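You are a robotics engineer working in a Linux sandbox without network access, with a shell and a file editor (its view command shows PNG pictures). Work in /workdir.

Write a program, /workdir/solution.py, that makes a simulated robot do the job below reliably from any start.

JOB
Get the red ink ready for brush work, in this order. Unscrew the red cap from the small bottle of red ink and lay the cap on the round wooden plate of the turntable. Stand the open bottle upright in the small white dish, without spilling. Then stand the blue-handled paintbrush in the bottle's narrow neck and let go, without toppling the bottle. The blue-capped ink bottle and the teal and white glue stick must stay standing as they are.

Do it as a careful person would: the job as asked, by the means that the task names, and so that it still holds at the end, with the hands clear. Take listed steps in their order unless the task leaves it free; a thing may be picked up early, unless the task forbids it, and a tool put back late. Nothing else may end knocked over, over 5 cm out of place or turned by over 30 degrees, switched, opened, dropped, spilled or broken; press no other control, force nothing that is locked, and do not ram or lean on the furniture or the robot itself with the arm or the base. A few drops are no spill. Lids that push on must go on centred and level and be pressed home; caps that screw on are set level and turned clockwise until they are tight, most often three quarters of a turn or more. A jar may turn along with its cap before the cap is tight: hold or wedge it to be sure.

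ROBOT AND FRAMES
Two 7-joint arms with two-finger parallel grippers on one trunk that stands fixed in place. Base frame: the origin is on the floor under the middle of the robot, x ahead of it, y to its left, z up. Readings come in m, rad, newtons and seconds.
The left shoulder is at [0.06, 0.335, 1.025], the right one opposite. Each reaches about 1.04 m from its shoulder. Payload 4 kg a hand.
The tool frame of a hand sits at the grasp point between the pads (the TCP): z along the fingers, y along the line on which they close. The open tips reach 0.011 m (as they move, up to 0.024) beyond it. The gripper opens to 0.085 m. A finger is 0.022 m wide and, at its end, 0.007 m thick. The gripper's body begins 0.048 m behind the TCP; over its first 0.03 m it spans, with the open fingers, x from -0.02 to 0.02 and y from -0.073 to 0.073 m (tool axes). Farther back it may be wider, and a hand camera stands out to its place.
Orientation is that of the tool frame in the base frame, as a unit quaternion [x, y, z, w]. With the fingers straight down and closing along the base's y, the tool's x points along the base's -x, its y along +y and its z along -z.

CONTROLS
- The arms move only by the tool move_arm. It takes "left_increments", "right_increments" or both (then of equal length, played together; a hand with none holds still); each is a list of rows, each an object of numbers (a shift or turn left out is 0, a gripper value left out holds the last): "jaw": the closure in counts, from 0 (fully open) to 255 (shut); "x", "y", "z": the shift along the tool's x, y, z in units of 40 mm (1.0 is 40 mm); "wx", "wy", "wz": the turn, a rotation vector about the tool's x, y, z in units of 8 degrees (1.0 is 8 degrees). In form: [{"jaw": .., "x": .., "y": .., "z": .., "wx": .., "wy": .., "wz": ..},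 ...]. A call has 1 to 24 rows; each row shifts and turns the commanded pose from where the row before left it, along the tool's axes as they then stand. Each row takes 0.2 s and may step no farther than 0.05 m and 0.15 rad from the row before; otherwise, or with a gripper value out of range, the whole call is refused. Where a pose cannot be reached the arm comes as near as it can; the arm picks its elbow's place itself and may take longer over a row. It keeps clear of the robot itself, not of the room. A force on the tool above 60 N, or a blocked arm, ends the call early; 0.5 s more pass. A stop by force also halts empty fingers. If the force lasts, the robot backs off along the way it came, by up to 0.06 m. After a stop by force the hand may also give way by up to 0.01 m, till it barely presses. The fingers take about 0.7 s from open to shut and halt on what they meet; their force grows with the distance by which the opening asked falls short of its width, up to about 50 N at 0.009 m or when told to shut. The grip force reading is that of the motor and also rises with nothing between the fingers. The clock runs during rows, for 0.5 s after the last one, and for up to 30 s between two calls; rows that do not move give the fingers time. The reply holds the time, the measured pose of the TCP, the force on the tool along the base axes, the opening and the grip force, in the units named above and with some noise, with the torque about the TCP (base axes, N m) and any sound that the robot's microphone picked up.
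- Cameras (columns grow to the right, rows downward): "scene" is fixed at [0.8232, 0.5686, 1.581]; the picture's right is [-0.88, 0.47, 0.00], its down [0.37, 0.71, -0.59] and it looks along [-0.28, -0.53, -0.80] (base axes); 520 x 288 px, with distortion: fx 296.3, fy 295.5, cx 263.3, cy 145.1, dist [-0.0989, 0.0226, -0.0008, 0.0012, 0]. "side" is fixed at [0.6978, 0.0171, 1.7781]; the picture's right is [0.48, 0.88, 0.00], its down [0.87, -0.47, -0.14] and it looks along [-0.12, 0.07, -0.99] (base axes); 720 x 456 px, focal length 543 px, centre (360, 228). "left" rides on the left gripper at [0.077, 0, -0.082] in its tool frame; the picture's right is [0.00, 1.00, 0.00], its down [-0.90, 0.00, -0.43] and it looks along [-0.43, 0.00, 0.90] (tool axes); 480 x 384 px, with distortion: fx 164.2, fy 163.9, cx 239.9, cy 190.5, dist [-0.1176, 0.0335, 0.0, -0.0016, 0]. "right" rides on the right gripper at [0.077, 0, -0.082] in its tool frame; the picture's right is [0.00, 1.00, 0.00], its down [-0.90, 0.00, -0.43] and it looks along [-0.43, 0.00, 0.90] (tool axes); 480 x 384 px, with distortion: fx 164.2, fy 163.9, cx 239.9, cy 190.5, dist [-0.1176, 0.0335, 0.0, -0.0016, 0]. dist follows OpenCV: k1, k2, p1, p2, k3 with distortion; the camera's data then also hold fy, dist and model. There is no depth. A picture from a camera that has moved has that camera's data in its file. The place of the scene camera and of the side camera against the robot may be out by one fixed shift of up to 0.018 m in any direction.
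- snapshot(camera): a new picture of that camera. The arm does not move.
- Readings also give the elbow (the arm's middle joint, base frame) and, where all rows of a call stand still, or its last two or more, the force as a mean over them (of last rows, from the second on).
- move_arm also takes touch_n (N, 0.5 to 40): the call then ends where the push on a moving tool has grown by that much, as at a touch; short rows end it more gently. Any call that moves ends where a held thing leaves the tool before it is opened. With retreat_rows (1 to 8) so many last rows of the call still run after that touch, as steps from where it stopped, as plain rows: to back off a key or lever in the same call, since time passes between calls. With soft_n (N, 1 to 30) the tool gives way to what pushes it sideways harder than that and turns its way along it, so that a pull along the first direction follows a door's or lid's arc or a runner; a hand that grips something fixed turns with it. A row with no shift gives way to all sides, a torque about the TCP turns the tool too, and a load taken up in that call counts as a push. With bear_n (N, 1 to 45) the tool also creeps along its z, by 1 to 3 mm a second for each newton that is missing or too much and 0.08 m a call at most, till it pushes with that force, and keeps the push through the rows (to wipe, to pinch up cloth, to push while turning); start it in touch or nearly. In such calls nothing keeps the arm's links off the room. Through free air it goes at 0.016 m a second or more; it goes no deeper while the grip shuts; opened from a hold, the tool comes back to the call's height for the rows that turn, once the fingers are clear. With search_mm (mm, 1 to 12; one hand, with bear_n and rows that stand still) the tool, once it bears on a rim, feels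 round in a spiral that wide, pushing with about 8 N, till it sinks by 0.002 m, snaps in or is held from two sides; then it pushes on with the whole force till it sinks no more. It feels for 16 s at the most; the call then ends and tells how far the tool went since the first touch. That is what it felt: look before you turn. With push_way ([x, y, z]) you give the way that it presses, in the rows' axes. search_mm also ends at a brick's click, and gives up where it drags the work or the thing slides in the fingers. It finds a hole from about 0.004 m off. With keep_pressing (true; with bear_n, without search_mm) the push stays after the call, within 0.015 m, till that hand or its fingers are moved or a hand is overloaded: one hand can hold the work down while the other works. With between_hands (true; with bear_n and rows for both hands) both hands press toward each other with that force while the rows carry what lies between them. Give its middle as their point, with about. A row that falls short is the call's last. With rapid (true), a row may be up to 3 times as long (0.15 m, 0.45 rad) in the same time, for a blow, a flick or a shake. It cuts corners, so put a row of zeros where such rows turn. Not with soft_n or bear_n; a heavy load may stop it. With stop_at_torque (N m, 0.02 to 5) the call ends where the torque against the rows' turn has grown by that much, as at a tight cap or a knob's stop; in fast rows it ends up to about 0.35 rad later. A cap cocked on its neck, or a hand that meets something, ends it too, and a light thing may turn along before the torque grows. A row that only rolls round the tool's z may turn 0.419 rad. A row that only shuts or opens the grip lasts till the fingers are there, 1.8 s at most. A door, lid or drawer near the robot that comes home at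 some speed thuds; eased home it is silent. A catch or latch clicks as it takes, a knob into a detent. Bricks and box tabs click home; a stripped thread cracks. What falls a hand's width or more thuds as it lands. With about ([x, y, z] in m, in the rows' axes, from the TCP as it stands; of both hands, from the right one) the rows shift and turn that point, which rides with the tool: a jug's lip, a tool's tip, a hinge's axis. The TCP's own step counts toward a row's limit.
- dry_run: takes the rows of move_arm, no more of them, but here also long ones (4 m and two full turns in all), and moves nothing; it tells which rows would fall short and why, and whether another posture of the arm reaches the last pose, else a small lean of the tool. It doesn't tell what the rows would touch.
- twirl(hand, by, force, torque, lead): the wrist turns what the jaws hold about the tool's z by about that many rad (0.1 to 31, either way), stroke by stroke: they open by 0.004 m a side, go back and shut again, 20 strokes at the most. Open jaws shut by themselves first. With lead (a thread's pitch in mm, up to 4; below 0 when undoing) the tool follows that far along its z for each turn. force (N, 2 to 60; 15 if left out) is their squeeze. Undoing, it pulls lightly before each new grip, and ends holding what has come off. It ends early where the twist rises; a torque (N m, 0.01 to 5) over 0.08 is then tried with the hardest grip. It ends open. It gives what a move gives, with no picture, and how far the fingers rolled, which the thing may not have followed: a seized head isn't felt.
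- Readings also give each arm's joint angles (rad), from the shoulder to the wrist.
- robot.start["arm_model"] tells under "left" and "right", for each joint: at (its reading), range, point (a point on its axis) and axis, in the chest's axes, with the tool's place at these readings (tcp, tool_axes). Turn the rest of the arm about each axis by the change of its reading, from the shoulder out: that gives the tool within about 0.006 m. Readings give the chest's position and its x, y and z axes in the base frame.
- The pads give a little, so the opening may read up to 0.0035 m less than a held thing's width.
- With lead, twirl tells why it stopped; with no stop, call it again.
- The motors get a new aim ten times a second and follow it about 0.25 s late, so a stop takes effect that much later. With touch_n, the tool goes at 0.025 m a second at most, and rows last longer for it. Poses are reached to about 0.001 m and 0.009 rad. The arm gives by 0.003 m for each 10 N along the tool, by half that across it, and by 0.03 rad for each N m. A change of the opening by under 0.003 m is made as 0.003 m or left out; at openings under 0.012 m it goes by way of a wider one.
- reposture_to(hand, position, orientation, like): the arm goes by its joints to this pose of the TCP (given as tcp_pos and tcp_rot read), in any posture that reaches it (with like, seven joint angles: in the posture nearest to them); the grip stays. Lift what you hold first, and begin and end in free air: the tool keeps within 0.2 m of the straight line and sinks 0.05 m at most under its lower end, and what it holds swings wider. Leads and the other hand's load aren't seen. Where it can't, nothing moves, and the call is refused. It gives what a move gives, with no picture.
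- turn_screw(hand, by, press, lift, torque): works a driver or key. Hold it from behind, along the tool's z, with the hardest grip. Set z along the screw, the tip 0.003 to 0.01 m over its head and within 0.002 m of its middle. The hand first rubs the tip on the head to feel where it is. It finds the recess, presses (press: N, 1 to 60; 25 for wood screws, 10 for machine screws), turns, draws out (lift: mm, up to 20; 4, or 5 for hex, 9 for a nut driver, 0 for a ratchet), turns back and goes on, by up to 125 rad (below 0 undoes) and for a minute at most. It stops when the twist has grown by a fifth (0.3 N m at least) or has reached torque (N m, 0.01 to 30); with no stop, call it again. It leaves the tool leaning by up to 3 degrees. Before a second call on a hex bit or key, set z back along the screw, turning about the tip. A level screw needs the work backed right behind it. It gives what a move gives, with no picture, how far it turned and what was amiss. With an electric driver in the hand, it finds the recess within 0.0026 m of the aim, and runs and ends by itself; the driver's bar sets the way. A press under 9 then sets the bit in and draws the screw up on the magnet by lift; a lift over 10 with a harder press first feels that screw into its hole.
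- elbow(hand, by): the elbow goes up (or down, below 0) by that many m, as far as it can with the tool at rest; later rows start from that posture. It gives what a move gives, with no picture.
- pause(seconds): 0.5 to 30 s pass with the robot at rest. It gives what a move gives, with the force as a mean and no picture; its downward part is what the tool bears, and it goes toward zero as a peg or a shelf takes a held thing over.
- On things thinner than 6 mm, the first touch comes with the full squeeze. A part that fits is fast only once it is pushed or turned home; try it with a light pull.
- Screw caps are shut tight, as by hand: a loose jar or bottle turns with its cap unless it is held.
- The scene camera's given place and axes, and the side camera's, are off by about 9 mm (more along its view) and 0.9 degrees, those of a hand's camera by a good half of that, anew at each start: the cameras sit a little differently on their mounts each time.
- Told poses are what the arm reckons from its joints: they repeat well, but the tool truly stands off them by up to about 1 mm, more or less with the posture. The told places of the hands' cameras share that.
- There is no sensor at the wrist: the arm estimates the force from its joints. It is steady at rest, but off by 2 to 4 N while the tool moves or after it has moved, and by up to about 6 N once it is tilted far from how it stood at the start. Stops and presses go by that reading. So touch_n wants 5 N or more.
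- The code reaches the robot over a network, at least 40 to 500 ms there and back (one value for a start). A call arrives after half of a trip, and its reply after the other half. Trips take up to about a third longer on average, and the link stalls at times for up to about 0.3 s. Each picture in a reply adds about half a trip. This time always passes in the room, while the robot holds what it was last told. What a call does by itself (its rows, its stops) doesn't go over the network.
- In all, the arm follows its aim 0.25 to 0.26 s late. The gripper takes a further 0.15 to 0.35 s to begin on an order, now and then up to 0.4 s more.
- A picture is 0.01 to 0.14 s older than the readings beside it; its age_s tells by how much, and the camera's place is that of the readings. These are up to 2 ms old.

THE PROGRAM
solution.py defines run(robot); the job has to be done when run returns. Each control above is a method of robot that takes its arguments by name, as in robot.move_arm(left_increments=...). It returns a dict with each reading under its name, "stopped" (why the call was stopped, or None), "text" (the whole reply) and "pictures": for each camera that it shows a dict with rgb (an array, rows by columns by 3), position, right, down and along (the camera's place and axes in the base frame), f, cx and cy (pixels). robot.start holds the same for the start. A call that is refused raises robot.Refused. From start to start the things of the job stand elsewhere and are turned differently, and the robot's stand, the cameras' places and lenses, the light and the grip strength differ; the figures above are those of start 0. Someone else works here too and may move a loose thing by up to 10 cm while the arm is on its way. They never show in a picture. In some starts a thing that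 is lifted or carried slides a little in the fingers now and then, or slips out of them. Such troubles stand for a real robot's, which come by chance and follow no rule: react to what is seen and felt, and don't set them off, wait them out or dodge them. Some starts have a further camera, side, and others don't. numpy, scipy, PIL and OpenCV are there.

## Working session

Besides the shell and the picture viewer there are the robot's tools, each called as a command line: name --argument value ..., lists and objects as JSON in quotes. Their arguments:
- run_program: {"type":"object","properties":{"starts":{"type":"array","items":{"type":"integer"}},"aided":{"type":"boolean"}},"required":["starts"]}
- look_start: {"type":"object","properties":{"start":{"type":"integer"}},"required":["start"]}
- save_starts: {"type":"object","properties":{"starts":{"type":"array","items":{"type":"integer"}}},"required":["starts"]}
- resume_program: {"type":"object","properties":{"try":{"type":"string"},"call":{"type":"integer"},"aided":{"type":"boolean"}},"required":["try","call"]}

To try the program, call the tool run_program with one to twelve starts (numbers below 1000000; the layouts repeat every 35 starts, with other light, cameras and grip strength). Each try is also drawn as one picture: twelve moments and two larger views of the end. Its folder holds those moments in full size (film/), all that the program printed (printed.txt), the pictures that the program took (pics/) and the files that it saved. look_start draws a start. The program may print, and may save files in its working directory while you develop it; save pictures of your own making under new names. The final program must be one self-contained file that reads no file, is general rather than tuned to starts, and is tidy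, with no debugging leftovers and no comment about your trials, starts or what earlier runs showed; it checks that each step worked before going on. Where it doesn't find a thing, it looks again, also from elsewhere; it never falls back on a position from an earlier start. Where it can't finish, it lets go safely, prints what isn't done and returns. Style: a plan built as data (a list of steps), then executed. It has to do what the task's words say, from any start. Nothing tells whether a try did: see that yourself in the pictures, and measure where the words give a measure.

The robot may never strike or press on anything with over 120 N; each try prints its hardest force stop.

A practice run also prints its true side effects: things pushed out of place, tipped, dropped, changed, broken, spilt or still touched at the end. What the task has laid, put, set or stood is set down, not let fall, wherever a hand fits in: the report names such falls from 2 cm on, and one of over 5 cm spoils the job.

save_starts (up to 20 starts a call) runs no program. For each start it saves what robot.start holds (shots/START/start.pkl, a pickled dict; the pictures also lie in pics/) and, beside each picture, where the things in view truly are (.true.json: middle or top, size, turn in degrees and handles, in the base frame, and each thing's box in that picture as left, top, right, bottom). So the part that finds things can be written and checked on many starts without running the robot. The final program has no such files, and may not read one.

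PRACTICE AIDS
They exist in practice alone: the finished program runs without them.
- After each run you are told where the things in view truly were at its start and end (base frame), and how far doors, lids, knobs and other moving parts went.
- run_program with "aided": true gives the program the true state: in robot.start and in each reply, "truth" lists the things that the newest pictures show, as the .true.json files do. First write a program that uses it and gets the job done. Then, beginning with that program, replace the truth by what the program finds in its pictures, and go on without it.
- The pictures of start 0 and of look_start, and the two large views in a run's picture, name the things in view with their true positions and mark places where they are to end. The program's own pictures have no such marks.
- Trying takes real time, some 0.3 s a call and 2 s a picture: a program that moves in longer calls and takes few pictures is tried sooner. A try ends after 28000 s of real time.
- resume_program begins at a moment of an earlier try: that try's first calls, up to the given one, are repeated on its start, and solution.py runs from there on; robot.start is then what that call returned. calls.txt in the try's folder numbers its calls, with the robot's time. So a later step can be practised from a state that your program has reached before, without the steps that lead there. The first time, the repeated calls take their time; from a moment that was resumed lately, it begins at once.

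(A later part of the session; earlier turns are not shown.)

run_program --starts '[1002,1004,1007,1009,1012,1014,1017,1020,1023,1026,1029,1032]'

```text
start 1002: the program ran to its end; ended at 297 s after 217 calls; force stops 0; side effects: none; picture: runs/029_start1002/film.png
truly, at the start (base frame, m): ink bottle middle [0.72, -0.05, 0.778], turned -90.0 degrees; turntable top [0.65, 0.33, 0.795], turned -90.0 degrees; mixing dish middle [0.757, 0.174, 0.765], turned -96.0 degrees; ink brush middle [0.67, -0.26, 0.755], turned -90.0 degrees; ink bottle middle [0.76, -0.16, 0.778], turned -90.0 degrees; glue stick middle [0.636, 0.132, 0.798], turned -33.0 degrees; ink bottle cap middle [0.72, -0.05, 0.803], turned -90.0 degrees; ink bottle cap middle [0.76, -0.16, 0.803], turned -90.0 degrees; turntable plate middle [0.65, 0.33, 0.788], turned to -0.0 degrees (shut 0.0, open 360.0); model turntable middle [0.65, 0.33, 0.765], turned -90.0 degrees
truly, at the end (base frame, m): ink bottle middle [0.757, 0.174, 0.785], turned -93.0 degrees; turntable top [0.65, 0.33, 0.795], turned -90.0 degrees; mixing dish middle [0.757, 0.174, 0.765], turned -96.0 degrees; ink brush middle [0.769, 0.187, 0.849], turned -161.0 degrees; ink bottle middle [0.76, -0.16, 0.778], turned -90.0 degrees; glue stick middle [0.636, 0.132, 0.798], turned -33.0 degrees; ink bottle cap middle [0.652, 0.332, 0.801], turned -91.0 degrees; turntable plate middle [0.65, 0.33, 0.788], turned to -0.1 degrees (shut 0.0, open 360.0); ink bottle cap middle [0.76, -0.16, 0.803], turned -90.0 degrees
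truly, parts that move: turntable plate turns from 0 (shut) to 360 (open) degrees: -0 at the start, -0.1 to -0 on the way, -0.1 at the end
The job is done.

start 1004: the program ran to its end; ended at 299 s after 215 calls; force stops 0; side effects: none; picture: runs/029_start1004/film.png
truly, at the start (base frame, m): ink bottle middle [0.67, -0.05, 0.778], turned -90.0 degrees; turntable top [0.6, 0.33, 0.795], turned -90.0 degrees; mixing dish middle [0.541, 0.126, 0.765], turned -65.0 degrees; ink brush middle [0.62, -0.26, 0.755], turned -90.0 degrees; ink bottle middle [0.71, -0.16, 0.778], turned -90.0 degrees; glue stick middle [0.522, 0.219, 0.798], turned -14.0 degrees; turntable plate middle [0.6, 0.33, 0.788], turned to -0.0 degrees (shut 0.0, open 360.0); ink bottle cap middle [0.67, -0.05, 0.803], turned -90.0 degrees; ink bottle cap middle [0.71, -0.16, 0.803], turned -90.0 degrees
truly, at the end (base frame, m): ink bottle middle [0.542, 0.126, 0.785], turned -51.0 degrees; turntable top [0.6, 0.33, 0.795], turned -90.0 degrees; mixing dish middle [0.541, 0.126, 0.765], turned -65.0 degrees; ink brush middle [0.558, 0.135, 0.849], turned -174.0 degrees; ink bottle middle [0.71, -0.16, 0.778], turned -90.0 degrees; glue stick middle [0.522, 0.219, 0.798], turned -14.0 degrees; ink bottle cap middle [0.602, 0.335, 0.801], turned -42.0 degrees; turntable plate middle [0.6, 0.33, 0.788], turned to -0.2 degrees (shut 0.0, open 360.0); ink bottle cap middle [0.71, -0.16, 0.803], turned -90.0 degrees
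truly, parts that move: turntable plate turns from 0 (shut) to 360 (open) degrees: -0 at the start, -0.2 to -0 on the way, -0.2 at the end
The job is done.

start 1007: the program ran to its end; ended at 334 s after 234 calls; force stops 0; side effects: none; picture: runs/029_start1007/film.png
truly, at the start (base frame, m): ink bottle middle [0.77, 0.0, 0.778], turned -90.0 degrees; turntable top [0.7, 0.38, 0.795], turned -90.0 degrees; mixing dish middle [0.641, 0.134, 0.765], turned 149.0 degrees; ink brush middle [0.72, -0.21, 0.755], turned -90.0 degrees; ink bottle middle [0.81, -0.11, 0.778], turned -90.0 degrees; glue stick middle [0.765, 0.152, 0.798], turned 118.0 degrees; turntable plate middle [0.7, 0.38, 0.788], turned to -0.0 degrees (shut 0.0, open 360.0); model turntable middle [0.7, 0.38, 0.765], turned -90.0 degrees; ink bottle cap middle [0.77, 0.0, 0.803], turned -90.0 degrees
truly, at the end (base frame, m): ink bottle middle [0.641, 0.135, 0.785], turned -94.0 degrees; turntable top [0.7, 0.38, 0.795], turned -90.0 degrees; mixing dish middle [0.641, 0.134, 0.765], turned 149.0 degrees; ink brush middle [0.659, 0.141, 0.849], turned 47.0 degrees; ink bottle middle [0.81, -0.11, 0.778], turned -90.0 degrees; glue stick middle [0.765, 0.152, 0.798], turned 118.0 degrees; ink bottle cap middle [0.701, 0.38, 0.801], turned -27.0 degrees; turntable plate middle [0.7, 0.38, 0.788], turned to -0.0 degrees (shut 0.0, open 360.0)
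truly, parts that move: turntable plate turns from 0 (shut) to 360 (open) degrees: -0 at the start, -0 to -0 on the way, -0 at the end
While trying to stand the brush in the bottle's neck: the brush slipped out of the right hand.
The job is done.

start 1009: the program ran to its end; ended at 322 s after 229 calls; force stops 0; side effects: none; picture: runs/029_start1009/film.png
truly, at the start (base frame, m): ink bottle middle [0.67, 0.0, 0.778], turned -90.0 degrees; turntable top [0.6, 0.38, 0.795], turned -90.0 degrees; mixing dish middle [0.65, 0.158, 0.765], turned -174.0 degrees; ink brush middle [0.62, -0.21, 0.755], turned -90.0 degrees; ink bottle middle [0.71, -0.11, 0.778], turned -90.0 degrees; glue stick middle [0.495, 0.158, 0.798], turned -147.0 degrees; ink bottle cap middle [0.71, -0.11, 0.803], turned -90.0 degrees; ink bottle cap middle [0.67, 0.0, 0.803], turned -90.0 degrees; turntable plate middle [0.6, 0.38, 0.788], turned to -0.0 degrees (shut 0.0, open 360.0); model turntable middle [0.6, 0.38, 0.765], turned -90.0 degrees
truly, at the end (base frame, m): ink bottle middle [0.65, 0.157, 0.785], turned -88.0 degrees; turntable top [0.6, 0.38, 0.795], turned -90.0 degrees; mixing dish middle [0.65, 0.158, 0.765], turned -174.0 degrees; ink brush middle [0.666, 0.166, 0.849], turned -176.0 degrees; ink bottle middle [0.71, -0.11, 0.778], turned -90.0 degrees; glue stick middle [0.495, 0.158, 0.798], turned -147.0 degrees; ink bottle cap middle [0.601, 0.381, 0.801], turned -26.0 degrees; turntable plate middle [0.6, 0.38, 0.788], turned to 0.0 degrees (shut 0.0, open 360.0); light box switch middle [0.809, -0.634, 0.775], turned to -10.0 degrees (shut -10.0, open 10.0); ink bottle cap middle [0.71, -0.11, 0.803], turned -90.0 degrees
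truly, parts that move: turntable plate turns from 0 (shut) to 360 (open) degrees: -0 at the start, -0 to -0 on the way, 0 at the end; light box switch turns from -10 (shut) to 10 (open) degrees: -10 at the start, -10 to -10 on the way, -10 at the end
The job is done.

start 1012: the program ran to its end; ended at 298 s after 217 calls; force stops 0; side effects: none; picture: runs/029_start1012/film.png
truly, at the start (base frame, m): ink bottle middle [0.67, -0.1, 0.778], turned -90.0 degrees; turntable top [0.6, 0.28, 0.795], turned -90.0 degrees; mixing dish middle [0.589, 0.006, 0.765], turned -81.0 degrees; ink brush middle [0.62, -0.31, 0.755], turned -90.0 degrees; ink bottle middle [0.71, -0.21, 0.778], turned -90.0 degrees; glue stick middle [0.597, 0.151, 0.798], turned -155.0 degrees; ink bottle cap middle [0.71, -0.21, 0.803], turned -90.0 degrees; ink bottle cap middle [0.67, -0.1, 0.803], turned -90.0 degrees; turntable plate middle [0.6, 0.28, 0.788], turned to -0.0 degrees (shut 0.0, open 360.0); model turntable middle [0.6, 0.28, 0.765], turned -90.0 degrees
truly, at the end (base frame, m): ink bottle middle [0.59, 0.004, 0.785], turned -96.0 degrees; turntable top [0.6, 0.28, 0.795], turned -90.0 degrees; mixing dish middle [0.589, 0.006, 0.765], turned -81.0 degrees; ink brush middle [0.607, 0.013, 0.849], turned -137.0 degrees; ink bottle middle [0.71, -0.21, 0.778], turned -90.0 degrees; glue stick middle [0.597, 0.151, 0.798], turned -155.0 degrees; ink bottle cap middle [0.602, 0.283, 0.801], turned -56.0 degrees; turntable plate middle [0.6, 0.28, 0.788], turned to -0.0 degrees (shut 0.0, open 360.0); ink bottle cap middle [0.71, -0.21, 0.803], turned -90.0 degrees
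truly, parts that move: turntable plate turns from 0 (shut) to 360 (open) degrees: -0 at the start, -0 to -0 on the way, -0 at the end
The job is done.

start 1014: the program ran to its end; ended at 359 s after 218 calls; force stops 0; side effects: none; picture: runs/029_start1014/film.png
truly, at the start (base frame, m): ink bottle middle [0.72, -0.05, 0.778], turned -90.0 degrees; turntable top [0.65, 0.33, 0.795], turned -90.0 degrees; mixing dish middle [0.747, 0.161, 0.765], turned 99.0 degrees; ink brush middle [0.67, -0.26, 0.755], turned -90.0 degrees; ink bottle middle [0.76, -0.16, 0.778], turned -90.0 degrees; glue stick middle [0.627, 0.172, 0.798], turned -87.0 degrees; turntable plate middle [0.65, 0.33, 0.788], turned to -0.0 degrees (shut 0.0, open 360.0); ink bottle cap middle [0.72, -0.05, 0.803], turned -90.0 degrees
truly, at the end (base frame, m): ink bottle middle [0.747, 0.159, 0.785], turned -93.0 degrees; turntable top [0.65, 0.33, 0.795], turned -90.0 degrees; mixing dish middle [0.747, 0.161, 0.765], turned 99.0 degrees; ink brush middle [0.763, 0.167, 0.849], turned -173.0 degrees; ink bottle middle [0.76, -0.16, 0.778], turned -90.0 degrees; glue stick middle [0.627, 0.172, 0.798], turned -87.0 degrees; ink bottle cap middle [0.652, 0.333, 0.801], turned -32.0 degrees; turntable plate middle [0.65, 0.33, 0.788], turned to -0.4 degrees (shut 0.0, open 360.0); ink bottle cap middle [0.76, -0.16, 0.803], turned -90.0 degrees
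truly, parts that move: turntable plate turns from 0 (shut) to 360 (open) degrees: -0 at the start, -0.4 to -0 on the way, -0.4 at the end
The job is done.

start 1017: the program ran to its end; ended at 276 s after 207 calls; force stops 0; side effects: none; picture: runs/029_start1017/film.png
truly, at the start (base frame, m): ink bottle middle [0.72, -0.05, 0.778], turned -90.0 degrees; turntable top [0.65, 0.33, 0.795], turned -90.0 degrees; mixing dish middle [0.609, 0.096, 0.765], turned -23.0 degrees; ink brush middle [0.67, -0.26, 0.755], turned -90.0 degrees; ink bottle middle [0.76, -0.16, 0.778], turned -90.0 degrees; glue stick middle [0.741, 0.182, 0.798], turned -121.0 degrees; turntable plate middle [0.65, 0.33, 0.788], turned to -0.0 degrees (shut 0.0, open 360.0); ink bottle cap middle [0.72, -0.05, 0.803], turned -90.0 degrees; ink bottle cap middle [0.76, -0.16, 0.803], turned -90.0 degrees; model turntable middle [0.65, 0.33, 0.765], turned -90.0 degrees
truly, at the end (base frame, m): ink bottle middle [0.61, 0.096, 0.785], turned -93.0 degrees; turntable top [0.65, 0.33, 0.795], turned -90.0 degrees; mixing dish middle [0.609, 0.096, 0.765], turned -23.0 degrees; ink brush middle [0.626, 0.106, 0.849], turned -167.0 degrees; ink bottle middle [0.76, -0.16, 0.778], turned -90.0 degrees; glue stick middle [0.741, 0.182, 0.798], turned -121.0 degrees; ink bottle cap middle [0.649, 0.328, 0.801], turned -87.0 degrees; turntable plate middle [0.65, 0.33, 0.788], turned to 0.1 degrees (shut 0.0, open 360.0); ink bottle cap middle [0.76, -0.16, 0.803], turned -90.0 degrees
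truly, parts that move: turntable plate turns from 0 (shut) to 360 (open) degrees: -0 at the start, -0 to 0.1 on the way, 0.1 at the end
The job is done.

start 1020: the program ran to its end; ended at 300 s after 211 calls; force stops 0; side effects: none; picture: runs/029_start1020/film.png
truly, at the start (base frame, m): ink bottle middle [0.77, -0.05, 0.778], turned -90.0 degrees; turntable top [0.7, 0.33, 0.795], turned -90.0 degrees; mixing dish middle [0.784, 0.047, 0.765], turned 98.0 degrees; ink brush middle [0.72, -0.26, 0.755], turned -90.0 degrees; ink bottle middle [0.81, -0.16, 0.778], turned -90.0 degrees; glue stick middle [0.67, 0.059, 0.798], turned 176.0 degrees; turntable plate middle [0.7, 0.33, 0.788], turned to -0.0 degrees (shut 0.0, open 360.0); ink bottle cap middle [0.77, -0.05, 0.803], turned -90.0 degrees
truly, at the end (base frame, m): ink bottle middle [0.785, 0.047, 0.785], turned -64.0 degrees; turntable top [0.7, 0.33, 0.795], turned -89.0 degrees; mixing dish middle [0.784, 0.047, 0.765], turned 98.0 degrees; ink brush middle [0.801, 0.057, 0.849], turned -179.0 degrees; ink bottle middle [0.81, -0.16, 0.778], turned -90.0 degrees; glue stick middle [0.67, 0.059, 0.798], turned 176.0 degrees; ink bottle cap middle [0.701, 0.329, 0.801], turned -73.0 degrees; turntable plate middle [0.7, 0.33, 0.788], turned to 0.7 degrees (shut 0.0, open 360.0)
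truly, parts that move: turntable plate turns from 0 (shut) to 360 (open) degrees: -0 at the start, -0 to 0.7 on the way, 0.7 at the end
The job is done.

start 1023: the program ran to its end; ended at 320 s after 214 calls; force stops 0; side effects: none; picture: runs/029_start1023/film.png
truly, at the start (base frame, m): ink bottle middle [0.72, -0.1, 0.778], turned -90.0 degrees; turntable top [0.65, 0.28, 0.795], turned -90.0 degrees; mixing dish middle [0.656, 0.061, 0.765], turned -58.0 degrees; ink brush middle [0.67, -0.31, 0.755], turned -90.0 degrees; ink bottle middle [0.76, -0.21, 0.778], turned -90.0 degrees; glue stick middle [0.758, 0.078, 0.798], turned -97.0 degrees; turntable plate middle [0.65, 0.28, 0.788], turned to -0.0 degrees (shut 0.0, open 360.0); ink bottle cap middle [0.72, -0.1, 0.803], turned -90.0 degrees
truly, at the end (base frame, m): ink bottle middle [0.657, 0.06, 0.785], turned -86.0 degrees; turntable top [0.65, 0.28, 0.795], turned -90.0 degrees; mixing dish middle [0.656, 0.061, 0.765], turned -58.0 degrees; ink brush middle [0.673, 0.069, 0.849], turned -165.0 degrees; ink bottle middle [0.76, -0.21, 0.778], turned -90.0 degrees; glue stick middle [0.758, 0.078, 0.798], turned -97.0 degrees; ink bottle cap middle [0.653, 0.279, 0.801], turned -48.0 degrees; turntable plate middle [0.65, 0.28, 0.788], turned to -0.0 degrees (shut 0.0, open 360.0); ink bottle cap middle [0.76, -0.21, 0.803], turned -90.0 degrees
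truly, parts that move: turntable plate turns from 0 (shut) to 360 (open) degrees: -0 at the start, -0 to -0 on the way, -0 at the end
The job is done.

start 1026: the program ran to its end; ended at 311 s after 208 calls; force stops 0; side effects: none; picture: runs/029_start1026/film.png
truly, at the start (base frame, m): ink bottle middle [0.67, -0.05, 0.778], turned -90.0 degrees; turntable top [0.6, 0.33, 0.795], turned -90.0 degrees; mixing dish middle [0.601, 0.036, 0.765], turned 80.0 degrees; ink brush middle [0.62, -0.26, 0.755], turned -90.0 degrees; ink bottle middle [0.71, -0.16, 0.778], turned -90.0 degrees; glue stick middle [0.502, 0.14, 0.798], turned -94.0 degrees; ink bottle cap middle [0.71, -0.16, 0.803], turned -90.0 degrees; ink bottle cap middle [0.67, -0.05, 0.803], turned -90.0 degrees; turntable plate middle [0.6, 0.33, 0.788], turned to -0.0 degrees (shut 0.0, open 360.0); model turntable middle [0.6, 0.33, 0.765], turned -90.0 degrees
truly, at the end (base frame, m): ink bottle middle [0.662, 0.021, 0.785], turned -96.0 degrees; turntable top [0.6, 0.33, 0.795], turned -91.0 degrees; mixing dish middle [0.661, 0.023, 0.765], turned 78.0 degrees; ink brush middle [0.678, 0.03, 0.849], turned -173.0 degrees; ink bottle middle [0.71, -0.16, 0.778], turned -90.0 degrees; glue stick middle [0.502, 0.14, 0.798], turned -94.0 degrees; ink bottle cap middle [0.601, 0.333, 0.801], turned -59.0 degrees; turntable plate middle [0.6, 0.33, 0.788], turned to -0.6 degrees (shut 0.0, open 360.0); ink bottle cap middle [0.71, -0.16, 0.803], turned -90.0 degrees
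truly, parts that move: turntable plate turns from 0 (shut) to 360 (open) degrees: -0 at the start, -0.6 to -0 on the way, -0.6 at the end
The job is done.

start 1029: the program ran to its end; ended at 318 s after 212 calls; force stops 0; side effects: none; picture: runs/029_start1029/film.png
truly, at the start (base frame, m): ink bottle middle [0.72, -0.1, 0.778], turned -90.0 degrees; turntable top [0.65, 0.28, 0.795], turned -90.0 degrees; mixing dish middle [0.595, 0.018, 0.765], turned 44.0 degrees; ink brush middle [0.67, -0.31, 0.755], turned -90.0 degrees; ink bottle middle [0.76, -0.21, 0.778], turned -90.0 degrees; glue stick middle [0.775, 0.191, 0.798], turned 164.0 degrees; turntable plate middle [0.65, 0.28, 0.788], turned to -0.0 degrees (shut 0.0, open 360.0); model turntable middle [0.65, 0.28, 0.765], turned -90.0 degrees; ink bottle cap middle [0.76, -0.21, 0.803], turned -90.0 degrees; ink bottle cap middle [0.72, -0.1, 0.803], turned -90.0 degrees
truly, at the end (base frame, m): ink bottle middle [0.595, 0.018, 0.785], turned -89.0 degrees; turntable top [0.65, 0.28, 0.795], turned -90.0 degrees; mixing dish middle [0.595, 0.018, 0.765], turned 44.0 degrees; ink brush middle [0.61, 0.029, 0.849], turned -178.0 degrees; ink bottle middle [0.76, -0.21, 0.778], turned -90.0 degrees; glue stick middle [0.775, 0.191, 0.798], turned 164.0 degrees; ink bottle cap middle [0.65, 0.282, 0.801], turned -51.0 degrees; turntable plate middle [0.65, 0.28, 0.788], turned to -0.0 degrees (shut 0.0, open 360.0); ink bottle cap middle [0.76, -0.21, 0.803], turned -90.0 degrees
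truly, parts that move: turntable plate turns from 0 (shut) to 360 (open) degrees: -0 at the start, -0 to -0 on the way, -0 at the end
The job is done.

start 1032: the program ran to its end; ended at 387 s after 260 calls; force stops 0; side effects: turntable was pushed out of place; mixing dish was pushed out of place; ink red/cap is still touched; picture: runs/029_start1032/film.png
truly, at the start (base frame, m): ink bottle middle [0.72, -0.1, 0.778], turned -90.0 degrees; turntable top [0.65, 0.28, 0.795], turned -90.0 degrees; mixing dish middle [0.593, 0.095, 0.765], turned -113.0 degrees; ink brush middle [0.67, -0.31, 0.755], turned -90.0 degrees; ink bottle middle [0.76, -0.21, 0.778], turned -90.0 degrees; glue stick middle [0.761, 0.349, 0.798], turned -147.0 degrees; turntable plate middle [0.65, 0.28, 0.788], turned to -0.0 degrees (shut 0.0, open 360.0); model turntable middle [0.65, 0.28, 0.765], turned -90.0 degrees; ink bottle cap middle [0.72, -0.1, 0.803], turned -90.0 degrees
truly, at the end (base frame, m): ink bottle middle [0.684, -0.111, 0.778], turned -89.0 degrees; turntable top [0.657, 0.41, 0.795], turned -89.0 degrees; mixing dish middle [0.577, 0.12, 0.765], turned -75.0 degrees; ink brush middle [0.67, -0.31, 0.755], turned -90.0 degrees; ink bottle middle [0.76, -0.21, 0.778], turned -90.0 degrees; glue stick middle [0.776, 0.361, 0.798], turned -166.0 degrees; ink bottle cap middle [0.684, -0.111, 0.805], turned -152.0 degrees; ink bottle cap middle [0.76, -0.21, 0.803], turned -90.0 degrees; graphite pencil middle [0.966, -0.123, 0.754], turned -2.0 degrees; dip pen middle [0.965, -0.177, 0.754], turned 95.0 degrees; ink brush middle [0.975, -0.234, 0.754], turned -95.0 degrees; ruler middle [0.96, -0.305, 0.751], turned 2.0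 degrees; drawing sheet middle [1.0, 0.146, 0.75], its own corners [[0.852, 0.351, 0.75], [0.85, -0.059, 0.758], [1.148, -0.06, 0.754], [1.148, 0.36, 0.754]], 100% lying open
truly, parts that move: turntable plate turns from 0 (shut) to 360 (open) degrees: -0 at the start, -0.4 to 1.8 on the way, 1.7 at the end
While trying to unscrew the red cap: the cap slipped out of the left hand.
While trying to regroup: the cap is nowhere to be seen.
While trying to lay the cap on the turntable's plate: the cap did not come to rest where it should.
While trying to lay the cap on the turntable's plate: the cap did not come to rest where it should.
While trying to lay the cap on the turntable's plate: the cap did not come to rest where it should.
While trying to lay the cap on the turntable's plate: the cap did not come to rest where it should.
While trying to lay the cap on the turntable's plate: the cap did not come to rest where it should.
While trying to lay the cap on the turntable's plate: the cap did not come to rest where it should.
While trying to free the left hand: the left hand did not get where it was sent.
Not done: lay the cap on the turntable's plate; stand the open bottle in the dish; take up the brush; stand the brush in the bottle's neck; draw the hands back and check the work.
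```

```bash
cd /workdir; ls runs/029_start1032; cat runs/029_start1032/printed.txt; cat runs/029_start1032/calls.txt | head -120; wc -l dev/src/*.py
```

```text
calls.txt
film
film.png
pics
printed.txt
solution.py
While trying to unscrew the red cap: the cap slipped out of the left hand.
While trying to regroup: the cap is nowhere to be seen.
While trying to lay the cap on the turntable's plate: the cap did not come to rest where it should.
While trying to lay the cap on the turntable's plate: the cap did not come to rest where it should.
While trying to lay the cap on the turntable's plate: the cap did not come to rest where it should.
While trying to lay the cap on the turntable's plate: the cap did not come to rest where it should.
While trying to lay the cap on the turntable's plate: the cap did not come to rest where it should.
While trying to lay the cap on the turntable's plate: the cap did not come to rest where it should.
While trying to free the left hand: the left hand did not get where it was sent.
Not done: lay the cap on the turntable's plate; stand the open bottle in the dish; take up the brush; stand the brush in the bottle's neck; draw the hands back and check the work.
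1 0.7 s dry_run
2 3.6 s move_arm
3 3.8 s dry_run
4 6.3 s move_arm
5 7.2 s move_arm
6 7.4 s snapshot
7 7.7 s dry_run
8 11.0 s move_arm
9 11.3 s snapshot
10 11.6 s dry_run
11 14.6 s move_arm
12 14.8 s snapshot
13 15.1 s dry_run
14 17.4 s move_arm
15 17.6 s snapshot
16 17.9 s dry_run
17 19.6 s move_arm
18 20.5 s move_arm
19 20.7 s snapshot
20 21.1 s dry_run
21 23.8 s move_arm
22 35.7 s dry_run
23 38.6 s move_arm
24 39.5 s move_arm
25 39.7 s snapshot
26 40.0 s dry_run
27 43.4 s move_arm
28 44.3 s move_arm
29 44.5 s snapshot
30 44.8 s dry_run
31 47.9 s move_arm
32 48.8 s move_arm
33 49.0 s snapshot
34 49.3 s dry_run
35 51.4 s move_arm
36 51.6 s snapshot
37 51.9 s dry_run
38 53.6 s move_arm
39 53.9 s snapshot
40 54.2 s dry_run
41 56.9 s move_arm
42 57.8 s move_arm
43 73.2 s dry_run
44 73.4 s dry_run
45 77.9 s move_arm
46 78.8 s move_arm
47 80.1 s move_arm
48 80.3 s snapshot
49 82.8 s move_arm
50 83.0 s snapshot
51 84.1 s move_arm
52 87.2 s move_arm
53 88.7 s move_arm
54 89.8 s move_arm
55 91.5 s dry_run
56 91.7 s dry_run
57 93.9 s move_arm
58 94.1 s snapshot
59 96.6 s move_arm
60 98.1 s move_arm
61 100.8 s move_arm
62 101.0 s snapshot
63 101.4 s dry_run
64 105.8 s move_arm
65 106.8 s move_arm
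66 107.0 s dry_run
67 107.2 s dry_run
68 111.0 s move_arm
69 112.3 s move_arm
70 112.5 s snapshot
71 115.0 s move_arm
72 115.2 s snapshot
73 118.5 s move_arm
74 120.3 s move_arm
75 120.5 s dry_run
76 124.9 s move_arm
77 126.2 s move_arm
78 128.7 s move_arm
79 130.7 s move_arm
80 132.9 s move_arm
81 134.2 s move_arm
82 135.6 s move_arm
83 136.8 s move_arm
84 139.2 s move_arm
85 140.5 s move_arm
86 142.8 s move_arm
87 144.1 s move_arm
88 145.4 s move_arm
89 146.7 s move_arm
90 149.1 s move_arm
91 150.5 s move_arm
92 152.8 s move_arm
93 154.1 s move_arm
94 155.5 s move_arm
95 156.8 s move_arm
96 159.1 s move_arm
97 160.0 s move_arm
98 161.6 s move_arm
99 163.9 s move_arm
100 165.1 s move_arm
101 166.6 s move_arm
102 167.9 s move_arm
103 170.2 s move_arm
104 171.1 s move_arm
105 172.5 s move_arm
106 174.8 s move_arm
107 176.8 s move_arm
108 178.1 s move_arm
109 179.5 s move_arm
110 182.0 s move_arm
111 183.1 s move_arm
112 183.4 s dry_run
113 183.6 s dry_run
114 187.8 s move_arm
115 187.9 s snapshot
116 188.4 s dry_run
117 189.5 s move_arm
118 190.4 s move_arm
119 190.6 s snapshot
120 191.1 s dry_run
   50 dev/src/0_head.py
   98 dev/src/1_geometry.py
  357 dev/src/2_vision.py
  160 dev/src/3_arm.py
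  306 dev/src/4_job.py
  628 dev/src/5_steps.py
 1599 total
```

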